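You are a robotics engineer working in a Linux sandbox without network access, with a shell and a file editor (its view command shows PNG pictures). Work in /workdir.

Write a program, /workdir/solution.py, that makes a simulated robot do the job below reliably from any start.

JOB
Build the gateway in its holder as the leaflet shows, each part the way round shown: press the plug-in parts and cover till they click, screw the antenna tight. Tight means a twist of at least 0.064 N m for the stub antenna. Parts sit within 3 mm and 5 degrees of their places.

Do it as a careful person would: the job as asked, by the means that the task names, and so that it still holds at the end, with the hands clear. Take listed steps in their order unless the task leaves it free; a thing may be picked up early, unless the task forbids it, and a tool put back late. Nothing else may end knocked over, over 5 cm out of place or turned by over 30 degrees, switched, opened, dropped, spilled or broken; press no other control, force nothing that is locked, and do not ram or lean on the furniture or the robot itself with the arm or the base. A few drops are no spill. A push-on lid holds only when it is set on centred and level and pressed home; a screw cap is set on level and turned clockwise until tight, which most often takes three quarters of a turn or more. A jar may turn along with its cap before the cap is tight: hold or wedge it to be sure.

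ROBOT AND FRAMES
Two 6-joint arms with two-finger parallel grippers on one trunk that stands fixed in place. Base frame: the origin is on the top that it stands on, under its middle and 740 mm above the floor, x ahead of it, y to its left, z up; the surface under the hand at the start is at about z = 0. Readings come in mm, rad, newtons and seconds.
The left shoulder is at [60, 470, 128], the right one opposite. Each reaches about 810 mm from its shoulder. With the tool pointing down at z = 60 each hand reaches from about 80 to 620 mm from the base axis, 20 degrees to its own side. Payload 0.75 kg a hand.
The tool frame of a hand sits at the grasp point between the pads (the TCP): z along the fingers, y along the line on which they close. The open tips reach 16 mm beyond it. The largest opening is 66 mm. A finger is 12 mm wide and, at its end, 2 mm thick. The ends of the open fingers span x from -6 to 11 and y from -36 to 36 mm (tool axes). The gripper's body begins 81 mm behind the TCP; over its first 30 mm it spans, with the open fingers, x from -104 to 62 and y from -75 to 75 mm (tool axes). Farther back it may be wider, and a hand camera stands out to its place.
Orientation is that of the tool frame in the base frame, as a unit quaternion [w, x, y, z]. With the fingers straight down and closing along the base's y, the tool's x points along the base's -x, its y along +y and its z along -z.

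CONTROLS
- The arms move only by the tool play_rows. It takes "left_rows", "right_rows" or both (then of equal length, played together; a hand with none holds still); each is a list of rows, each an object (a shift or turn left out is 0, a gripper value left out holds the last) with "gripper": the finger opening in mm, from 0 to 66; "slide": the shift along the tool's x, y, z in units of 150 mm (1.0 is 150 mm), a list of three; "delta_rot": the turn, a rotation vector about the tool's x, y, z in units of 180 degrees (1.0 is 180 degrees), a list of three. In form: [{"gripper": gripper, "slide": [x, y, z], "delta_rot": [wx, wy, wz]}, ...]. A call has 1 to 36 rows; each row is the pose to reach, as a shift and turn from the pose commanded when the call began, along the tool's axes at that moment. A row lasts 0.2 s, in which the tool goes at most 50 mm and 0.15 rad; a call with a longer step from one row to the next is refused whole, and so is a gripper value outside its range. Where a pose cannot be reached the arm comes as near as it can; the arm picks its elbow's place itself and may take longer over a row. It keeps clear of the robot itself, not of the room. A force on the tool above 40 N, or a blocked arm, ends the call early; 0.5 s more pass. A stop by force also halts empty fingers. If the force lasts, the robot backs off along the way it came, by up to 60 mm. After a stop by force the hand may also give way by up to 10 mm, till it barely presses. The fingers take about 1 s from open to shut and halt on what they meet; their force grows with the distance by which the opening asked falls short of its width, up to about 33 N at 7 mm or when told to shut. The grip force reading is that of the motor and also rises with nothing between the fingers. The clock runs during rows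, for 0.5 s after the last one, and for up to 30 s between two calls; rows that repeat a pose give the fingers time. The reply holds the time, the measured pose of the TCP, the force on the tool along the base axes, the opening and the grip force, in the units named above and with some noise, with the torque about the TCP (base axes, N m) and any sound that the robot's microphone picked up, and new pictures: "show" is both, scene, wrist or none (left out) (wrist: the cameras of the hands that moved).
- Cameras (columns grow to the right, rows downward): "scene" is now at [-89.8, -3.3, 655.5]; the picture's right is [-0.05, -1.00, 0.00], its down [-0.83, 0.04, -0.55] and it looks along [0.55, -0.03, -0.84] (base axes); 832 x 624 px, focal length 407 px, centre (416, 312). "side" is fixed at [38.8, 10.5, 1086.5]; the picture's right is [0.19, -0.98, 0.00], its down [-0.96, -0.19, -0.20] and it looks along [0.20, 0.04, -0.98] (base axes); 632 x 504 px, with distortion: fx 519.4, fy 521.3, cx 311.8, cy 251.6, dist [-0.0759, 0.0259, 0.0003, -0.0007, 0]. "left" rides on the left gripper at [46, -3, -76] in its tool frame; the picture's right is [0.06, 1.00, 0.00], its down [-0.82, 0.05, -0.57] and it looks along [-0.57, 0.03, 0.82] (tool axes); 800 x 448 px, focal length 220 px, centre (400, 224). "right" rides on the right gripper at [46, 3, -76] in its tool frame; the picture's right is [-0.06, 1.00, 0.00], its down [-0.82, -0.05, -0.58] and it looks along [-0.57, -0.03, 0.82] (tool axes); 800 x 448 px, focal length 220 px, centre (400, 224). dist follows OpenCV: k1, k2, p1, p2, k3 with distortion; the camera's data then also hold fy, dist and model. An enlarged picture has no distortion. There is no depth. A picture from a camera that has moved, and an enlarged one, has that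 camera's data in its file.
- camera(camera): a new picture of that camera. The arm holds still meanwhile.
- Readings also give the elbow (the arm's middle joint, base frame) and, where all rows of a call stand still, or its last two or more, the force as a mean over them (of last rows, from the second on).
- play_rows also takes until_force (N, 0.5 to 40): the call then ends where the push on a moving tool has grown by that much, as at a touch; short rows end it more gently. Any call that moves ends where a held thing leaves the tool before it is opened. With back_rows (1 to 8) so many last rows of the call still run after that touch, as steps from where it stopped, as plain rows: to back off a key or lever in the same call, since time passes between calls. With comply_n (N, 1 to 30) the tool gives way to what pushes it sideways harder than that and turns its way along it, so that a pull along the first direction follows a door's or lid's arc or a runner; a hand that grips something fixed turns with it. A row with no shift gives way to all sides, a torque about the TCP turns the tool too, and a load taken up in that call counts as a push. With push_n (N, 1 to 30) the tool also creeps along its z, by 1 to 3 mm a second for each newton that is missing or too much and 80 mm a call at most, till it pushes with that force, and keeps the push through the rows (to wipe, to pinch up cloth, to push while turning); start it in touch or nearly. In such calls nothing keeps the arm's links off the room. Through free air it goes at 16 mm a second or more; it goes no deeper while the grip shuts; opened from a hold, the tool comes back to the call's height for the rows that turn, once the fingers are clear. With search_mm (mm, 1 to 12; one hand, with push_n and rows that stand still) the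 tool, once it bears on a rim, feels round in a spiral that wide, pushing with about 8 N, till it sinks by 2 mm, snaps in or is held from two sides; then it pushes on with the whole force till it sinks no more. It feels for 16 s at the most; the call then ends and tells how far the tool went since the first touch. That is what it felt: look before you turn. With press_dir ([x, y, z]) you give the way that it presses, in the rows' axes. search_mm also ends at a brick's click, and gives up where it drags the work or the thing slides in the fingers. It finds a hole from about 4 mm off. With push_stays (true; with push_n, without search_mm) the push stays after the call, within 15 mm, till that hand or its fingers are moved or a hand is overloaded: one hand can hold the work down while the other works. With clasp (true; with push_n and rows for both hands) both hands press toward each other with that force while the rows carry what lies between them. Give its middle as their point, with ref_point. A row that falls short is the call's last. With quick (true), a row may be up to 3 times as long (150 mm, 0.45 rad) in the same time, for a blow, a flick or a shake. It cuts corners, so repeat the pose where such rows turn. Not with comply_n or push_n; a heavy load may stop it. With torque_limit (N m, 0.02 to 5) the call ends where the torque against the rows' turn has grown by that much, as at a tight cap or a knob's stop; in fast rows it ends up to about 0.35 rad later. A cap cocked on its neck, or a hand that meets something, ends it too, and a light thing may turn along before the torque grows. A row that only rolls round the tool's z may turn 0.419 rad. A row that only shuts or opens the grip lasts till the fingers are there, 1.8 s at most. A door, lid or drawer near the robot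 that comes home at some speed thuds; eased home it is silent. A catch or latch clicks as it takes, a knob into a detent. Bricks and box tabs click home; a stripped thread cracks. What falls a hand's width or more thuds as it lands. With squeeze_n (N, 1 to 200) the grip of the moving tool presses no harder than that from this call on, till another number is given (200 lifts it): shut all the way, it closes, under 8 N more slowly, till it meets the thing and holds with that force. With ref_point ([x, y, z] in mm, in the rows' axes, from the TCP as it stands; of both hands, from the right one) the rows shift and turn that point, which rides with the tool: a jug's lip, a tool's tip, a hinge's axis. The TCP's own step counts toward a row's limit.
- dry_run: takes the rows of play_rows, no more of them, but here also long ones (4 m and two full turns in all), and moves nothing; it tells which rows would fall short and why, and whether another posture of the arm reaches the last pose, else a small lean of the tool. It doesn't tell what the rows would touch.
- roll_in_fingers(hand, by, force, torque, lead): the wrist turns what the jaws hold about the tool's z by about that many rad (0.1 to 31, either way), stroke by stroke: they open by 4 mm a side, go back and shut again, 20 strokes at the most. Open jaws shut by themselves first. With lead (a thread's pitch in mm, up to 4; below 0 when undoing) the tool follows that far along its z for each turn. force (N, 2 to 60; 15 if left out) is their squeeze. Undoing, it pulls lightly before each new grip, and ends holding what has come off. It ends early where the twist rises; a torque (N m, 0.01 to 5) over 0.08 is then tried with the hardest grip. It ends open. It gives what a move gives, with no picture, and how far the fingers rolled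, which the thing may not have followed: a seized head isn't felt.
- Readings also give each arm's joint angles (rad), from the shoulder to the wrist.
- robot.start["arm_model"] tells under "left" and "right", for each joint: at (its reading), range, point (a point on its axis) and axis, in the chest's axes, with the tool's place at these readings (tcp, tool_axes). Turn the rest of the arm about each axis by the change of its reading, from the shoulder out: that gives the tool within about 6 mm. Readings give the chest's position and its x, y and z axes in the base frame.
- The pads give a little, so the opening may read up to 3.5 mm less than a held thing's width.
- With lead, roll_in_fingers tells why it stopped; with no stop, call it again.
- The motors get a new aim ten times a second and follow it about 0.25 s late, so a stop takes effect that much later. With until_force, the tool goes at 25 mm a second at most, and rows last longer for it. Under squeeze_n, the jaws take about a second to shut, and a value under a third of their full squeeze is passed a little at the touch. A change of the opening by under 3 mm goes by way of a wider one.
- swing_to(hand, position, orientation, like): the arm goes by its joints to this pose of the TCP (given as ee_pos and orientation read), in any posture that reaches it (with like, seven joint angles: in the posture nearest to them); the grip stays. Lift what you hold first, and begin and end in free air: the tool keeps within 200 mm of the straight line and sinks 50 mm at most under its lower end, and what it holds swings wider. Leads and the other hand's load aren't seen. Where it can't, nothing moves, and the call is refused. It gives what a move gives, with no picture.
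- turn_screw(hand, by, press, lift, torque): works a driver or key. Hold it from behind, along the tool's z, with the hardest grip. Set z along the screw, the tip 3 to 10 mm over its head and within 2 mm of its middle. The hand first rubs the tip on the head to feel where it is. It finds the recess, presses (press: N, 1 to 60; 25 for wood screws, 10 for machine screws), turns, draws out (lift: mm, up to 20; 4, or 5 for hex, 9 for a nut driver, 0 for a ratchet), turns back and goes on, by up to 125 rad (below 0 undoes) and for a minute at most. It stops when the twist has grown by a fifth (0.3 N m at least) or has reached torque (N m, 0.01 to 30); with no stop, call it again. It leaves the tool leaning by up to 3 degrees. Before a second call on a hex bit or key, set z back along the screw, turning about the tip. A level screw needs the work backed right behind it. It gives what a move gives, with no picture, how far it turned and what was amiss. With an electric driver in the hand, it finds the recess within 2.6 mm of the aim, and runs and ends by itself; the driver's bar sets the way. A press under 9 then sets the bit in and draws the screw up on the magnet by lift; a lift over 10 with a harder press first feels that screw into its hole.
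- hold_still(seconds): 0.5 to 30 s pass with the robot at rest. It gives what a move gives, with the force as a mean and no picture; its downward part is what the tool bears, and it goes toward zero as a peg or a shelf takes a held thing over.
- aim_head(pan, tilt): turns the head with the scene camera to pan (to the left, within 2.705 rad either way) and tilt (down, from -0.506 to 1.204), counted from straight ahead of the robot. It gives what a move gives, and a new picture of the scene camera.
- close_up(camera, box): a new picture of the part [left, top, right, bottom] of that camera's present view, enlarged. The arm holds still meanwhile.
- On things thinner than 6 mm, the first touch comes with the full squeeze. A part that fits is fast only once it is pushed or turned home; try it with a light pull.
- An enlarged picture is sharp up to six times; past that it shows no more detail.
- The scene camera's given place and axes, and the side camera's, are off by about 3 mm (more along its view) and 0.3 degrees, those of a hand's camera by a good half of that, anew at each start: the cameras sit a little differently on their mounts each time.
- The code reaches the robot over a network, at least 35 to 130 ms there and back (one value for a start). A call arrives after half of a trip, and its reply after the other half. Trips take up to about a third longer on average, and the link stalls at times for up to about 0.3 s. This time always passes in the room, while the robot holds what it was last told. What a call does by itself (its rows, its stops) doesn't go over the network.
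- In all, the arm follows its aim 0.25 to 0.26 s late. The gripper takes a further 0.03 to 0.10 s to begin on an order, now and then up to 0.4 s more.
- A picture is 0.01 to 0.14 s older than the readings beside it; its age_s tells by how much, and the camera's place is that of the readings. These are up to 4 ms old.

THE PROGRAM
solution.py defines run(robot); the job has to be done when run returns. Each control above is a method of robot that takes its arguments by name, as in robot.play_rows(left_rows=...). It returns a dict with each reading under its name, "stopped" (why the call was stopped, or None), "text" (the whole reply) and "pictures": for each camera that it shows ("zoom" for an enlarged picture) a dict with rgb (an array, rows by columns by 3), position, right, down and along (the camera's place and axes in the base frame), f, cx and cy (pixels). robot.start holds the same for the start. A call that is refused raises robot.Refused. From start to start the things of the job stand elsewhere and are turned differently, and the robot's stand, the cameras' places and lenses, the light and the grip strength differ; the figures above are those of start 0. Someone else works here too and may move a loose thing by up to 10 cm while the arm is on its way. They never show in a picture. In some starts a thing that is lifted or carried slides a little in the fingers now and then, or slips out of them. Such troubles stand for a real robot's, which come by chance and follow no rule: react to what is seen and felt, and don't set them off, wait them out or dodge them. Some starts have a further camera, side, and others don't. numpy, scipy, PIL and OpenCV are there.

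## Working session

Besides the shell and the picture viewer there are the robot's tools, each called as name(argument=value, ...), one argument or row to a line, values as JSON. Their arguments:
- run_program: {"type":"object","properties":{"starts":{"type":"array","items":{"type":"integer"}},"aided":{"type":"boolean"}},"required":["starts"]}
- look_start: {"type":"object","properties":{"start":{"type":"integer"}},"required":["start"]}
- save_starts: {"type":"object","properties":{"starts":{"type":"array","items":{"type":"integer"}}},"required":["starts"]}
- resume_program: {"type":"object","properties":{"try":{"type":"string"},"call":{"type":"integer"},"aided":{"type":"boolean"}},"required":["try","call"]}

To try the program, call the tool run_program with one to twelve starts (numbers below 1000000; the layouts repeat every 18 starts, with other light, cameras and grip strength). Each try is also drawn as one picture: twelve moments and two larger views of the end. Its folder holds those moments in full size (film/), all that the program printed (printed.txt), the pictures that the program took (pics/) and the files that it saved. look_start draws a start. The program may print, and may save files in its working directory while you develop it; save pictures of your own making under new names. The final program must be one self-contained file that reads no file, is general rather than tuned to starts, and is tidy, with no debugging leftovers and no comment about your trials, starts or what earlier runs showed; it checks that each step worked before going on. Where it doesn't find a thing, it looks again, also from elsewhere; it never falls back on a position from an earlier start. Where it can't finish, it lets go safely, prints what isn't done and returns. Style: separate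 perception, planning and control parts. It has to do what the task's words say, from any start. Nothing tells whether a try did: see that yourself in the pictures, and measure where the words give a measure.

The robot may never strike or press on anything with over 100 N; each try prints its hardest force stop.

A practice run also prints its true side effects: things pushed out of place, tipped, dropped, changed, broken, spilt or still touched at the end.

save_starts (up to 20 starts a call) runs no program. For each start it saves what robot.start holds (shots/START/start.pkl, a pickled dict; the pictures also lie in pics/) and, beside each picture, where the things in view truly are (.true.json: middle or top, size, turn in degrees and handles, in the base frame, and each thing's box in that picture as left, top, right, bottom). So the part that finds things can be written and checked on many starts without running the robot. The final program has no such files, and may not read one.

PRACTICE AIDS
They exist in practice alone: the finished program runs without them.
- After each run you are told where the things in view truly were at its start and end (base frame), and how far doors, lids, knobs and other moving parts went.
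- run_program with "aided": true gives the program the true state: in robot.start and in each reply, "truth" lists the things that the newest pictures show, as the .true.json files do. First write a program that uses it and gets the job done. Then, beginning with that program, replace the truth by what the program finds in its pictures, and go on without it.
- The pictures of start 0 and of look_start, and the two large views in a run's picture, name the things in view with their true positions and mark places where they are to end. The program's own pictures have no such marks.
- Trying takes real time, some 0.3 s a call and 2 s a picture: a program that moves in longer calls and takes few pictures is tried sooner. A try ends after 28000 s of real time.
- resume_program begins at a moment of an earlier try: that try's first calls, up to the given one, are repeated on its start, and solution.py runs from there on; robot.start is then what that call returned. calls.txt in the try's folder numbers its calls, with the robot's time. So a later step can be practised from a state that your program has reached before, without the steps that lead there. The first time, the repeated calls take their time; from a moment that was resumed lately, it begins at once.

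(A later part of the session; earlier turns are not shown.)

```bash
cd /workdir; cat src/f_eyes.py src/g_plan.py
```

```text
# ======================================================================================
# Perception: taking pictures for a purpose
# ======================================================================================


class Eyes:
    """The scene camera and the two hand cameras."""

    def __init__(self, robot):
        self.robot = robot
        pictures = robot.start["pictures"]
        self.balance = {name: white_balance(picture) for name, picture in pictures.items()}
        self.lenses = {name: View(picture) for name, picture in pictures.items()}
        self.mounts = {}

    def whole(self, camera, camera_pose=None):
        return View(self.robot.camera(camera=camera)["pictures"][camera], self.balance[camera], camera_pose)

    def close_up(self, camera, points, camera_pose=None, most=6.0):
        """An enlarged view that holds the given points."""
        lens = self.lenses[camera]
        pixels = lens.pixels(apply(inverse(lens.pose if camera_pose is None else camera_pose), points))
        low, high = np.clip(pixels.min(0), 0, lens.size), np.clip(pixels.max(0), 0, lens.size)
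        half = lens.size / 2 * np.clip(((high - low) / lens.size).max(), 1 / most, 1)
        if half[0] > 0.45 * lens.size[0]:
            return self.whole(camera, camera_pose)
        middle = np.clip((low + high) / 2, half, lens.size - half)
        box = [int(round(side)) for side in np.r_[middle - half, middle + half]]
        return View(self.robot.close_up(camera=camera, box=box)["pictures"]["zoom"], self.balance[camera], camera_pose)

    def find_mount(self, arm):
        """Works out where a hand's camera sits from how it sees the fingers. The arm is still where it began."""
        told = inverse(arm.reading) @ self.lenses[arm.side].pose
        fingers = finger_model(arm.gap)
        tips = around(FINGERTIP, (12, arm.gap / 2 + 10, 12))
        sights = [(View(self.robot.start["pictures"][arm.side], self.balance[arm.side], told), ()),
                  (self.close_up(arm.side, tips, told), ())]
        rough = Fit(fingers, sights[:1], np.eye(4), stiffness(3, 0.2), (12, 8, 5, 3), up=-UP)
        fit = Fit(fingers, sights, rough.pose, stiffness(3, 0.2), (5, 3), prior=np.eye(4), up=-UP)
        self.mounts[arm.side] = inverse(fit.pose) @ told

    def from_hand(self, arm, points=None, most=6.0):
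        """A view of a hand's camera, and the fingers that stand in it."""
        tool = arm.tool
        camera_pose = tool @ self.mounts[arm.side]
        view = self.whole(arm.side, camera_pose) if points is None else self.close_up(arm.side, points, camera_pose, most)
        return view, [(finger_model(arm.gap), tool)]

    def lying(self, arm, thing, things):
        """The pose of a loose thing under a hand, or None if it is not there."""
        kind, middle, leeway = thing.kind, thing.middle, 18
        view, fingers = self.from_hand(arm, around(middle, np.r_[[0.4 * kind.span + leeway] * 2, kind.size[2] / 2]))
        others = fingers + placed(things, without=thing)
        guesses = [thing.pose] + (resting_poses(kind, np.r_[middle[:2], kind.lowest(thing.pose)]) if kind.small else [])
        sighting = recognise(view, kind, guesses, leeway, others, supports_near(middle, kind, things, thing), 8.0)
        if not sighting.sure:
            return None
        fit = Fit(kind.model, [(view, others)], sighting.pose, stiffness(8, 6), (5, 3), spacing=4.0)
        return kind.tidied(fit.pose)

    def again(self, arm, kind, place, others=()):
        """The fit of a thing that a hand's camera saw a moment ago."""
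        view, fingers = self.from_hand(arm, apply(place, around(kind.middle, kind.size / 2 + 7)))
        return Fit(kind.model, [(view, fingers + list(others))], place, stiffness(3, 2), (14, 8, 5, 3), spacing=4.0)

    def held(self, arm, kind, in_tool):
        """The fit of a part in the fingers, starting from its expected pose in the tool's frame."""
        expected = arm.tool @ in_tool
        view, fingers = self.from_hand(arm, apply(expected, around(kind.middle, kind.size / 2 + 7)))
        weights = stiffness((3, 0.7, 3), (2, 6, 2), arm.tool)
        rough = Sighting(view, kind, expected, fingers, 3.0)
        fits = [Fit(kind.model, [(view, fingers)], start, weights, reaches, prior=expected, spacing=4.0)
                for start, reaches in ((expected, (16, 9, 5, 3)), (rough.pose, (5, 3)))]
        return max(fits, key=lambda fit: fit.score)

    def fixed(self, arm, kind, place, load=(), leeway=0):
        """The fit of a thing whose true pose is known, as a hand's camera shows it."""
        view, fingers = self.from_hand(arm, apply(place, around(kind.middle, kind.size / 2 + 4 + leeway)))
        others = fingers + list(load)
        starts = [place]
        if leeway:
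            starts.append(Patch(view, apply(place, kind.middle), kind.span, leeway, others).slide(kind, place)[1])
        weights = stiffness(leeway + 2, 3 if leeway else 0.7)
        reaches = (20, 12, 7, 4, 3) if leeway else (7, 4, 3)
        return max((Fit(kind.model, [(view, others)], start, weights, reaches, prior=place) for start in starts),
                   key=lambda fit: fit.support)


def around(point, reach):
    """The corners of a box about a point."""
    return point + np.array(list(itertools.product((-1, 1), repeat=3))) * reach


def placed(things, without=None):
    return [(thing.kind.model, thing.pose) for thing in things if thing.pose is not None and thing is not without]


def supports_near(spot, kind, things, without=None):
    """The known things on which a thing seen at a spot may be lying."""
    near = [thing for thing in things if thing.pose is not None and thing.kind is not LEAFLET and thing is not without
            and np.linalg.norm((thing.middle - spot)[:2]) < (thing.kind.span + kind.span) / 2 + 30]
    return placed(thing for thing in near if thing.fitted or not (thing.kind.small and kind.small))


def levelled(view, kind, place):
    """A big thing's pose, laid flat on the table and still in the same line of sight."""
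    middle = view.on_level(view.project(apply(place, kind.middle)), kind.middle[2])
    return kind.resting(np.eye(4), heading(place[:3, 0]), np.r_[middle[:2], 0.0])


class Search:
    """Looks for lost things in what one camera shows."""

    def __init__(self, view, close_up, things, fixtures, radius=math.inf):
        self.view, self.close_up, self.things, self.fixtures = view, close_up, things, fixtures
        self.map = ColourMap(view, radius)
        for model, place in fixtures:
            self.map.explain(model, place, wholly=True)
        for thing in things:
            if thing.pose is not None:
                self.map.explain(thing.kind.model, thing.pose, wholly=thing.kind is LEAFLET)

    def find(self, thing):
        kind = thing.kind
        spots = [(spot, 25 if kind.small else 55) for spot in self.map.spots(kind, 4)]
        if thing.lost_at is not None:
            below = self.view.on_level(self.view.project(np.r_[thing.lost_at[:2], min(thing.lost_at[2], 45)]), 3.0)
            if self.view.shows(self.view.project(below), 10):
                spots.insert(min(len(spots), 1), (below, 55))
        for spot, leeway in spots:
            view, sighting = self.leaflet(spot) if kind is LEAFLET else self.part(kind, spot, leeway)
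            middle = apply(sighting.pose, kind.middle)
            if sighting.sure and not self.is_taken(kind, sighting.pose) and not self.is_ruled_out(thing, middle):
                flat = not kind.small and lean(sighting.pose[:3, 2]) < 4 and kind.lowest(sighting.pose) < 12
                thing.pose = levelled(view, kind, sighting.pose) if flat or kind is LEAFLET else sighting.pose
                self.map.explain(kind.model, thing.pose, wholly=kind is LEAFLET)
                return

    def part(self, kind, spot, leeway):
        view = self.close_up(around(spot + UP * kind.middle[2], np.r_[[0.4 * kind.span + leeway] * 2, 0]))
        others = placed(self.things) + self.fixtures
        return view, recognise(view, kind, resting_poses(kind, spot), leeway, others, supports_near(spot, kind, self.things))

    def leaflet(self, spot):
        for leeway in (200, 60):
            facing = heading(spot) - 90
            guesses = [LEAFLET.resting(np.eye(4), facing + yaw, spot) for yaw in range(-45, 46, 5)]
            sighting = recognise(self.view, LEAFLET, guesses, leeway)
            spot = np.r_[apply(sighting.pose, LEAFLET.middle)[:2], 0.0]
        return self.view, sighting

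    def is_taken(self, kind, place):
        """Whether a known thing of the same sort is already there."""
        return any(np.linalg.norm(thing.middle - apply(place, kind.middle)) < 9
                   for thing in self.things if thing.pose is not None and thing.kind.small and kind.small)

    @staticmethod
    def is_ruled_out(thing, middle):
        """Whether a hand's camera has twice failed to find the thing there."""
        return sum(np.linalg.norm(middle - place) < 8 for place in thing.not_at) > 1


# ======================================================================================
# Planning: reach, clearance, grips and routes
# ======================================================================================

FAR = 30.0
LOOK_BACK = {True: 40.0, False: 60.0}
HOVER = 28.0
STEEPEST = 56.0


class Chain:
    """An arm's kinematics. The joints are waist, shoulder and elbow, and the wrist's twist, pitch and roll."""

    LOW, HIGH = np.array([-2.4, -1.0, 0.36, -1.7, 0.25, -2.93]), np.array([2.4, 1.35, 2.75, 1.7, 2.1, 2.93])

    def __init__(self, description, chest):
        points = np.vstack([np.array(description["point"], float)[[1, 3, 5]], description["tcp"]])
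        self.base = chest @ shift(*points[0])
        self.upper, self.fore, self.hand = (float(length) for length in np.linalg.norm(np.diff(points, axis=0), axis=1))
        self.shoulder, self.to_base = self.base[:3, 3], inverse(self.base)

    def tool_at(self, joints):
        waist, shoulder, elbow, twist, pitch, roll = np.degrees(joints)
        return (self.base @ about("z", waist) @ about("y", shoulder) @ shift(z=self.upper) @ about("y", elbow)
                @ shift(z=self.fore) @ about("z", twist) @ about("y", pitch) @ about("z", roll) @ shift(z=self.hand))

    def joints_for(self, tool):
        """The joints for a pose; for one beyond reach, those of the stretched arm."""
        local = self.to_base @ tool
        x, y, z = local[:3, 3] - self.hand * local[:3, 2]
        waist, out = math.atan2(y, x), math.hypot(x, y)
        cosine = (out ** 2 + z ** 2 - self.upper ** 2 - self.fore ** 2) / (2 * self.upper * self.fore)
        elbow = math.acos(max(-1.0, min(cosine, 1.0)))
        shoulder = math.atan2(out, z) - math.atan2(self.fore * math.sin(elbow), self.upper + self.fore * math.cos(elbow))
        rest = (turn((0, 0, waist)) @ turn((0, shoulder + elbow, 0))).T @ local[:3, :3]
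        return np.array([waist, shoulder, elbow, math.atan2(rest[1, 2], rest[0, 2]),
                         math.acos(max(-1.0, min(rest[2, 2], 1.0))), math.atan2(rest[2, 1], -rest[2, 0])])

    def strain(self, joints):
        """A cost that grows near the limits of the joints and is infinite beyond them."""
        spare = np.minimum(joints - self.LOW, self.HIGH - joints)
        return math.inf if spare.min() < 0 else float(np.sum(np.maximum(1 - spare / 0.4, 0) ** 2) * 3)


class Bulk:
    """A model's solids and points on their edges, for measuring clearance."""

    def __init__(self, model, spacing):
        solids = [solid for solid in model.solids if not solid.flat]
        self.normals = np.vstack([solid.normals for solid in solids])
        self.offsets = np.concatenate([solid.offsets for solid in solids])
        self.firsts = np.cumsum([0] + [len(solid.offsets) for solid in solids[:-1]])
        self.points = model.skin(spacing)
        self.low, self.high = self.points.min(0) - FAR, self.points.max(0) + FAR

    def distance(self, points):
        near = points[np.all((points > self.low) & (points < self.high), axis=1)]
        if not len(near):
            return FAR
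        return min(FAR, float(np.maximum.reduceat(near @ self.normals.T - self.offsets, self.firsts, axis=1).min()))

    def clearance(self, other, other_in_self):
        return min(self.distance(apply(other_in_self, other.points)),
                   other.distance(apply(inverse(other_in_self), self.points)))


@functools.lru_cache(maxsize=None)
def bulk_of(kind):
    return Bulk(kind.bulk, 3.0 if kind.small else 20.0 if kind is LEAFLET else 6.0)


@functools.lru_cache(maxsize=None)
def finger_bulk(gap):
    return Bulk(finger_model(gap), 4.0)


GRIPPER_BULK = Bulk(gripper_model(), 14.0)


class Room:
    """All that a hand has to keep clear of."""

    def __init__(self, stand, things, without=None, offset=np.eye(4)):
        self.obstacles = [(stand, inverse(offset))] + [(bulk_of(thing.kind), inverse(offset @ thing.pose))
                                                       for thing in things
                                                       if thing.pose is not None and thing is not without]

    def clearance(self, bulk, place, floor=0.0):
        points = apply(place, bulk.points)
        nearest = float(points[:, 2].min()) - floor
        for obstacle, to_obstacle in self.obstacles:
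            nearest = min(nearest, obstacle.clearance(bulk, to_obstacle @ place))
        return min(nearest, FAR)

    def crowding(self, tool, gap, floor=0.0):
        """A cost that grows as a hand comes near things and is infinite where it would touch them."""
        fingers = self.clearance(finger_bulk(round(gap)), tool, floor)
        body = self.clearance(GRIPPER_BULK, tool, floor + 3)
        if fingers < 0.3 or body < 4:
            return math.inf
        return 4 * max(1 - fingers / 4, 0) ** 2 + 6 * max(1 - body / 22, 0) ** 2


class Grip:
    """One way to hold a part: the tool's pose in the part's frame."""

    def __init__(self, tool, width, spare, cost):
        self.tool, self.width, self.spare, self.cost = tool, width, spare, cost
        self.axial = lean(-tool[:3, 2]) < 1


@functools.lru_cache(maxsize=None)
def grips_of(kind):
    grips, over = [], about("y", 180)
    for rank, (centre, axis, width, spare) in enumerate(kind.holds):
        yaws = range(0, 360, 30) if kind is ANTENNA else (90, 270) if axis == "x" else (0, 180)
        tilts = range(-180, 180, 10) if kind.small else range(-30, 31, 10)
        for yaw, tilt in itertools.product(yaws, (0, -40, 40, -50, 50, -90, 90) if kind is ANTENNA else tilts):
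            corner = 5 * abs(math.sin(math.radians(tilt))) * (abs(tilt) <= 60)
            tip = FINGERTIP * (0, 0, 1) if kind is ANTENNA and not tilt else FINGERTIP
            tool = shift(*centre) @ shift(z=corner) @ about("z", yaw) @ over @ about("y", tilt) @ shift(*-tip)
            if bulk_of(kind).clearance(finger_bulk(round(width + 4)), tool) > 0:
                cost = rank * (0.5 if kind.holds[0][1] != axis else 4) + min(abs(tilt), 60) ** 2 / 800
                grips.append(Grip(tool, width, spare, cost + (12 if kind is ANTENNA and tilt else 0)))
    return grips


class Move:
    """How one arm takes a part from where it lies to its seat, or else to a better place on the table."""

    def __init__(self, arm, grip, target, final, cost):
        self.arm, self.grip, self.target, self.final, self.cost = arm, grip, target, final, cost
        self.opening = self.release = grip.width + 6
        self.in_guides = False


def is_upright(tool):
    """Whether a tool points down steeply enough, with its fingers about level."""
    return tool[2, 2] < -math.cos(math.radians(STEEPEST)) and abs(tool[2, 1]) < 0.55


def look_pose(kind, grasp):
    return grasp @ shift(z=-LOOK_BACK[kind.small])


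def seats_of(kind, seat):
    """The poses in which a part sits the right way round in its seat."""
    return [seat @ about("z", yaw) for yaw in range(0, 360, 30 if kind is ANTENNA else kind.period)]


def offset_from(kind, seat, place):
    """How far a part is from its seat: sideways (mm), upward (mm) and by turn (degrees)."""
    local = inverse(seat) @ place
    axis = kind.axis
    angle = (min(apart(other, place)[1] for other in seats_of(kind, seat)) if axis is None
             else math.degrees(math.acos(np.clip(local[axis, axis], -1, 1))))
    step = apply(local, kind.middle) - kind.middle
    return float(np.linalg.norm(step[:2])), float(step[2]), angle


def is_in_guides(kind, seat, place):
    """Whether a small part stands in its socket or on its post, so that it only needs to be made fast."""
    aside, above, angle = offset_from(kind, seat, place)
    slack = 2.0 if kind is ANTENNA else 1.0
    return kind.small and aside < 1.8 * slack and angle < 4 * slack and above < kind.entry + 1


class Planner:
    """Chooses the arm, the grip and, where no single move will do, a place to set the part down between."""

    def __init__(self, arms, stand, things):
        self.arms, self.stand, self.things = arms, Bulk(stand, 15.0), things

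    def room(self, without=None, offset=np.eye(4)):
        return Room(self.stand, self.things, without, offset)

    def reach(self, arm, grip, kind, place):
        """The cost of holding a part at a pose and above it, leaving aside what is in the way."""
        tool = place @ grip.tool
        if not is_upright(tool):
            return math.inf
        poses = (tool, look_pose(kind, tool), shift(z=kind.entry + HOVER) @ tool)
        return max(arm.chain.strain(arm.aim(p)) for p in poses) + lean(-tool[:3, 2]) ** 2 / 1500

    def ways(self, kind, places, room, spare):
        """All moves that can hold a part at one of these poses, by (arm, grip)."""
        moves = {}
        for arm, grip in itertools.product(self.arms, grips_of(kind)):
            costs = [self.reach(arm, grip, kind, place) for place in places]
            for cost, place in sorted(zip(costs, places), key=lambda option: option[0])[:4]:
                if cost < math.inf:
                    tool, floor = place @ grip.tool, min(kind.lowest(place), 6.0)
                    cost += max(room.crowding(p, grip.width + spare, floor) for p in (tool, tool @ shift(z=-20)))
                if cost < math.inf and ((arm, grip) not in moves or cost < moves[arm, grip].cost):
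                    moves[arm, grip] = Move(arm, grip, place, True, cost)
        return moves

    def plan(self, part, seat, bare, near=None, offset=np.eye(4)):
        """The next move for a part, or None. near is an arm that had best stay as it stands."""
        kind, room = part.kind, self.room(part)
        source_room = self.room(part, offset)
        picks = self.ways(kind, [part.pose], source_room, 6)
        for move in picks.values():
            move.cost += move.grip.cost
            if near is not None:
                move.cost += 4 if move.arm is not near else min(apart(part.pose @ move.grip.tool, near.tool)[1] / 12, 4)
        seated = is_in_guides(kind, seat, part.pose)
        fits = self.ways(kind, [part.pose] if seated else seats_of(kind, seat), room, 4)
        moves = [Move(*key, fits[key].target, True, picks[key].cost + fits[key].cost) for key in picks
                 if key in fits and (key[1].axial or not (seated and kind is ANTENNA))]
        if picks and not seated and min((move.cost for move in moves), default=math.inf) > (40 if kind is ANTENNA else 9):
            moves += self.detours(part, picks, fits, room, bare, needed=not moves)
        if not moves:
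            return None
        move = min(moves, key=lambda m: m.cost)
        move.opening = self.opening(move.grip, part.pose, source_room, move.grip.spare)
        move.release, move.in_guides = self.opening(move.grip, move.target, room, 12), seated
        return move

    @staticmethod
    def opening(grip, place, room, most):
        """How wide the fingers may open round a part without coming near other things."""
        for spare in range(most, 6, -3):
            if room.clearance(finger_bulk(min(round(grip.width + spare), 66)), place @ grip.tool, -FAR) > 3:
                return grip.width + spare
        return grip.width + 6

    def detours(self, part, picks, fits, room, bare, needed):
        """Moves that stand a part where it can be taken to its seat, or else lay it where it can be stood up."""
        kind, found = part.kind, []
        stages = [(kind.rests[0], list(fits.values()))] if kind is not ANTENNA else []
        for rest in kind.rests[1:] if needed else ():
            for side in (rest, inverse(rest)):
                stages.append((side, [Move(arm, grip, None, False, 8) for arm in self.arms for grip in grips_of(kind)
                                      if is_upright(grip.tool) and is_upright(side @ grip.tool)
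                                      and (kind is not ANTENNA or (arm, grip) in fits)]))
        for rest, onward in stages:
            legs = [sorted((m for m in picks.values() if is_upright(rest @ m.grip.tool)), key=lambda m: m.cost)[:10],
                    sorted(onward, key=lambda m: m.cost + m.grip.cost)[:16]]
            if all(legs) and not found:
                found = self.stagings(kind, rest, legs, room, bare)
        return found

    def stagings(self, kind, rest, legs, room, bare):
        """Moves to bare spots where one of the first leg's grips sets a part down and one of the second's takes it."""
        spots = [np.array([x, y, 0.0]) for x in range(70, 500, 35) for y in range(-420, 421, 35)]
        spots = [spot for spot in spots if all(any(200 < np.linalg.norm((spot - m.arm.chain.shoulder)[:2]) < 570
                                                   for m in leg) for leg in legs)]
        spots = [spot for spot in spots if bare(spot, 0.5 * kind.span + 14)]
        options, found = [], []
        for spot, yaw in itertools.product(spots[::len(spots) // 24 + 1], range(0, 360, 30)):
            place = kind.resting(rest, yaw, spot)
            ranked = [sorted(((m.cost + extra * m.grip.cost + self.reach(m.arm, m.grip, kind, place), m) for m in leg),
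                             key=lambda entry: entry[0])[:3] for extra, leg in enumerate(legs)]
            options.append((sum(leg[0][0] for leg in ranked), place, ranked))
        for _, place, ranked in sorted(options, key=lambda option: option[0])[:50]:
            best = [min(((cost + room.crowding(place @ m.grip.tool, m.grip.width + 12), m) for cost, m in leg),
                        key=lambda entry: entry[0]) for leg in ranked]
            cost = best[0][0] + best[1][0] + 4 * (1 - room.clearance(bulk_of(kind), place, -FAR) / FAR)
            if cost < math.inf:
                found.append(Move(best[0][1].arm, best[0][1].grip, place, False, cost + 6))
        return found

    def route(self, arm, tool, gap, part=None, in_tool=None):
        """Joint waypoints from where an arm is to a pose, clear of everything, or None."""
        room, start, end = self.room(part), arm.joints, arm.aim(tool)
        bulks = [(finger_bulk(round(gap)), np.eye(4)), (GRIPPER_BULK, np.eye(4))]
        bulks += [] if part is None else [(bulk_of(part.kind), in_tool)]
        best, best_spare = None, -math.inf
        for height, radius in ((0, 700), (110, 700), (130, 470), (180, 470), (130, 370), (220, 330), (330, 300)):
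            waypoints = [start, self.drawn_in(arm, start, height, radius), self.drawn_in(arm, end, height, radius), end]
            poses = [arm.chain.tool_at(joints + arm.offsets) for a, b in zip(waypoints, waypoints[1:])
                     for joints in np.linspace(a, b, int(np.abs(b - a) @ (500, 500, 400, 120, 120, 80) / 25) + 2)[1:]]
            spare = math.inf
            for place in poses:
                wanted = min(22, 2 + 0.35 * min(apart(place, arm.tool)[0], apart(place, tool)[0]))
                spare = min([spare] + [room.clearance(bulk, place @ inner, 6.0) - wanted for bulk, inner in bulks])
                if spare < best_spare:
                    break
            if spare >= 0:
                return waypoints[1:]
            if spare > best_spare:
                best, best_spare = waypoints[1:], spare
        return best if best_spare > -14 else None

    @staticmethod
    def drawn_in(arm, joints, height, radius):
        """Joints that lift the tool to a height and bring it within a radius of the shoulder and within reach."""
        tool = arm.chain.tool_at(joints + arm.offsets)
        outward = (tool[:3, 3] - arm.chain.shoulder) * (1, 1, 0)
        distance = np.linalg.norm(outward)
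        if tool[2, 3] >= height and distance <= radius:
            return joints
        for inward in np.arange(max(distance - radius, 0), distance - 150, 12):
            drawn = arm.aim(shift(*(UP * max(height - tool[2, 3], 0) - unit(outward) * inward)) @ tool)
            if arm.chain.strain(drawn) < math.inf and np.abs(drawn - joints).max() < 1.8:
                return drawn
        return joints
```

```bash
cd /workdir; cat src/h_arm.py
```

```text
# ======================================================================================
# Control
# ======================================================================================


class Setback(Exception):
    """A step did not work out; the job goes on from a safe state."""


def eased(start, end, shares):
    return [start + (end - start) * share for share in shares]


class Arm:
    """One arm with soft joints.

    Its readings differ from the truth by small joint offsets, which the hand's camera measures. Each joint also
    trails its command by an amount that depends on the way it last moved.
    """

    RUN_UP = 0.008

    def __init__(self, robot, side):
        self.robot, self.side = robot, side
        chest = pose(np.array(robot.start["chest axes"], float).T, robot.start["chest position"])
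        self.chain = Chain(robot.start["arm_model"][side], chest)
        self.offsets, self.calibrated = np.zeros(6), False
        self.trims, self.clicked = np.zeros((2, 6)), False
        self.note(robot.start)
        self.command, self.goal, self.in_step = self.joints, self.joints, False

    def note(self, reply):
        w, x, y, z = reply[self.side + "_orientation"]
        self.reading = pose(Rotation.from_quat([x, y, z, w]).as_matrix(), reply[self.side + "_ee_pos"])
        self.joints = self.chain.joints_for(self.reading)
        self.gap, self.force = float(reply[self.side + "_finger_gap"]), np.array(reply[self.side + "_wrist_force"])
        sounds = " ".join(line for line in reply.get("text", "").splitlines() if line.startswith("heard"))
        self.reply, self.clicked = reply, self.clicked or "snap" in sounds or "click" in sounds

    @property
    def tool(self):
        """The true pose of the tool."""
        return self.chain.tool_at(self.joints + self.offsets)

    def aim(self, tool):
        """The joint readings at which the tool truly has this pose."""
        return self.chain.joints_for(tool) - self.offsets

    def calibrate(self, tool):
        """Takes this for the tool's present true pose."""
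        self.offsets = (self.chain.joints_for(tool) - self.joints + math.pi) % (2 * math.pi) - math.pi
        self.calibrated = True

    def lead(self, joints, sense=0):
        """How far the command must lie beyond joints that arrive in the given senses; 0 pushes neither way."""
        radius = np.linalg.norm((self.chain.tool_at(joints)[:3, 3] - self.chain.shoulder)[:2])
        sag = np.array([0, -0.04 * radius, -10.5, 0, 0, 0]) / 1000
        friction = np.array([4.5, 0.027 * radius, 7.5, 2.5, 2.5, 4.5]) / 1000
        return sag + sense * friction + (self.trims[0] * (1 - sense) + self.trims[1] * (1 + sense)) / 2

    def play(self, commands, gap=None, quick=False, **options):
        """Sends joint commands as rows, with more rows between those that lie too far apart."""
        longest, widest = (130, 0.42) if quick else (45, 0.14)
        rows, last = [], self.command
        for command in commands:
            distance, angle = apart(self.chain.tool_at(last), self.chain.tool_at(command))
            rows += list(np.linspace(last, command, int(max(distance / longest, math.radians(angle) / widest)) + 2)[1:])
            last = command
        for first in range(0, len(rows), 36):
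            origin = inverse(self.chain.tool_at(self.command))
            steps = [origin @ self.chain.tool_at(command) for command in rows[first:first + 36]]
            steps = [{"slide": (step[:3, 3] / 150).tolist(), "delta_rot": (turn_vector(step) / math.pi).tolist(),
                      **({} if gap is None else {"gripper": float(np.clip(gap, 0, 66))})} for step in steps]
            self.note(self.robot.play_rows(**{self.side + "_rows": steps}, **({"quick": True} if quick else {}), **options))
            self.command = rows[first:first + 36][-1]
            if self.reply["stopped"] or "out of reach" in self.reply["text"]:
                self.lose_step()
                raise Setback(f"the {self.side} arm was stopped: {self.reply['stopped'] or 'out of reach'}")

    def lose_step(self):
        """After the robot has moved by itself, its command is only roughly known."""
        self.goal, self.in_step = self.joints, False
        self.command = self.joints + self.lead(self.joints)

    def get_in_step(self):
        """Gives an absolute command, so that the rows' origin is known exactly. The hand must be in free air."""
        if not self.in_step:
            command = self.joints + self.lead(self.joints)
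            place = self.chain.tool_at(command)
            x, y, z, w = Rotation.from_matrix(place[:3, :3]).as_quat()
            self.note(self.robot.swing_to(hand=self.side, position=place[:3, 3].tolist(), orientation=[w, x, y, z],
                                          like=self.reply[self.side + "_joint angles"]))
            self.command, self.goal, self.in_step = command, self.joints, True

    def commands_along(self, path):
        """Commands that take the joints along a path in which each keeps to one sense."""
        change = path[-1] - self.goal
        sense, self.goal = np.sign(change) * (np.abs(change) > 0.001), path[-1]
        return [joints + self.lead(joints, sense) for joints in path]

    def travel(self, waypoints, gap=None, stride=55.0):
        """Goes quickly by way of joint waypoints, starting and ending gently."""
        self.get_in_step()
        corners = np.array([self.goal] + list(waypoints))
        lengths = np.abs(np.diff(corners, axis=0)) * (500, 450, 350, 200, 220, 160)
        marks = np.r_[0, np.cumsum(np.linalg.norm(lengths, axis=1) + 1e-6)]
        shares = np.linspace(0, 1, int(marks[-1] / stride) + 4)[1:]
        shares = (shares + shares ** 2 * (3 - 2 * shares)) / 2
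        path = np.array([np.interp(shares * marks[-1], marks, column) for column in corners.T]).T
        commands = [command for joints in path for command in self.commands_along([joints])]
        self.play(commands + commands[-1:], gap, quick=True)

    def line(self, tool, stride):
        """Joints along the straight line from the last goal to a pose."""
        start = self.chain.tool_at(self.goal + self.offsets)
        step = difference(tool, start)
        count = int(max(np.linalg.norm(step[:3]) / stride, np.linalg.norm(step[3:]) / 0.1)) + 1
        path = [self.aim(nudged(start, step * share)) for share in np.linspace(0, 1, count + 1)[1:]]
        if np.abs(np.diff([self.goal] + path, axis=0)).max() > 0.6 or path[-1][2] + self.offsets[2] < 0.05:
            raise Setback(f"the {self.side} arm cannot reach that far")
        return path

    def glide(self, tool, gap=None, stride=12.0):
        commands = self.commands_along(self.line(tool, stride))
        self.play(commands[:-1] + eased(([self.command] + commands)[-2], commands[-1], (0.6, 0.88, 1)), gap)

    def settle(self, tool, onward, tolerance, gap=None):
        """Comes to rest exactly at a pose, each time by the same short run-up in the sense in which it is to go on."""
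        goal = self.aim(tool)
        sense = np.where(self.aim(shift(*onward) @ tool) > goal - 0.0005, 1, -1)
        command = goal + self.lead(goal, sense)
        swing = self.lead(goal, sense) - self.lead(goal, -sense) + sense * self.RUN_UP
        rows = self.commands_along(self.line(tool, 12))[:-1]
        for gain in (0.8, 0.6, 0.5, 0.4, 0.4, 0.4, 0.4):
            self.play(rows + [command - swing * share for share in (1, 1, 0.5, 0)], gap)
            command, rows = command + gain * np.clip(goal - self.joints, -0.008, 0.008), []
            if self.miss(tool) < tolerance:
                break
        side = (sense > 0).astype(int), np.arange(6)
        self.trims[side] = np.clip(self.trims[side] + 0.7 * (command - goal - self.lead(goal, sense)), -0.012, 0.012)
        self.goal = goal

    def miss(self, tool):
        """How far the fingertips are from where this pose has them; their height counts less."""
        step = difference(self.tool @ shift(*FINGERTIP), tool @ shift(*FINGERTIP))
        return float(np.linalg.norm(step * (1, 1, 0.4, 20, 20, 20)))

    def set_gap(self, gap):
        """Moves the fingers once the arm has stopped pushing, since their motion would shake it onward."""
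        self.relax()
        self.play([self.command], gap)

    def relax(self):
        """Stops pushing on whatever the hand touches."""
        self.goal = self.joints
        self.play(eased(self.command, self.joints + self.lead(self.joints), (0.5, 1)))

    def press(self, tool, force):
        """Pushes harder and harder toward a pose till something clicks. The arm gives about 1 mm to the newton."""
        for depth in np.arange(6, force + 1, 4):
            if not self.clicked and self.force[2] < 30:
                self.glide(shift(z=-depth) @ tool, stride=3)

    def rub(self, tool, radius):
        """Circles about a pose that lies a little below what the hand bears on."""
        self.glide(tool, stride=3)
        angles = np.linspace(0, 4 * math.pi, 17)
        radii = radius * np.minimum(1, np.minimum(angles / (2 * math.pi) + 0.5, 4 * math.pi - angles))
        path = [self.aim(shift(r * math.cos(a), r * math.sin(a)) @ tool) for a, r in zip(angles, radii)]
        self.play([command for joints in path for command in self.commands_along([joints])])

    def touch_down(self, tool, start=12):
        """Goes down in steps toward a pose, and on beyond it, till the hand is borne."""
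        self.glide(shift(z=start) @ tool, stride=5)
        for height in np.arange(start - 4, -21, -4):
            before = self.tool[2, 3]
            self.glide(shift(z=height) @ tool, stride=4)
            if before - self.tool[2, 3] < 1.3 and self.tool[2, 3] - tool[2, 3] > height + 2:
                return

    def roll(self, angle, gap=None, **options):
        """Turns the wrist's last joint alone to an angle."""
        step = np.r_[np.zeros(5), angle - self.goal[5]]
        self.goal = self.goal + step
        self.play([self.command + step], gap, **options)

    def twist(self, angle):
        """Turns on to an angle in short steps, and gives the mean torque that the wrist reports about its axis."""
        torques = []
        for step in np.linspace(self.goal[5], angle, 7)[1:]:
            self.roll(step)
            torques.append(-np.dot(self.reply[self.side + "_torque"], self.tool[:3, 2]))
        return float(np.mean(torques))

    def screw(self, opening, torque):
        """Turns what stands between the open fingers clockwise till it bears this torque. Tells whether it does.

        Each stroke runs the thread down with a light squeeze and ends with a firm one, under which the pads slip
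        well before the thread can strip. The wrist's own friction is measured with open fingers.
        """
        self.roll(-2.6, quick=True)
        self.roll(-2.4)
        friction = self.twist(-1.8)
        try:
            for _ in range(8):
                self.play([self.command], 0, squeeze_n=11)
                self.roll(2.0)
                self.play([self.command] * 3, 0, squeeze_n=24)
                borne = self.twist(2.6) - friction
                self.set_gap(opening)
                if borne > torque:
                    return True
                self.roll(-2.4, quick=True)
            return False
        finally:
            self.play([self.command], opening, squeeze_n=200)
```

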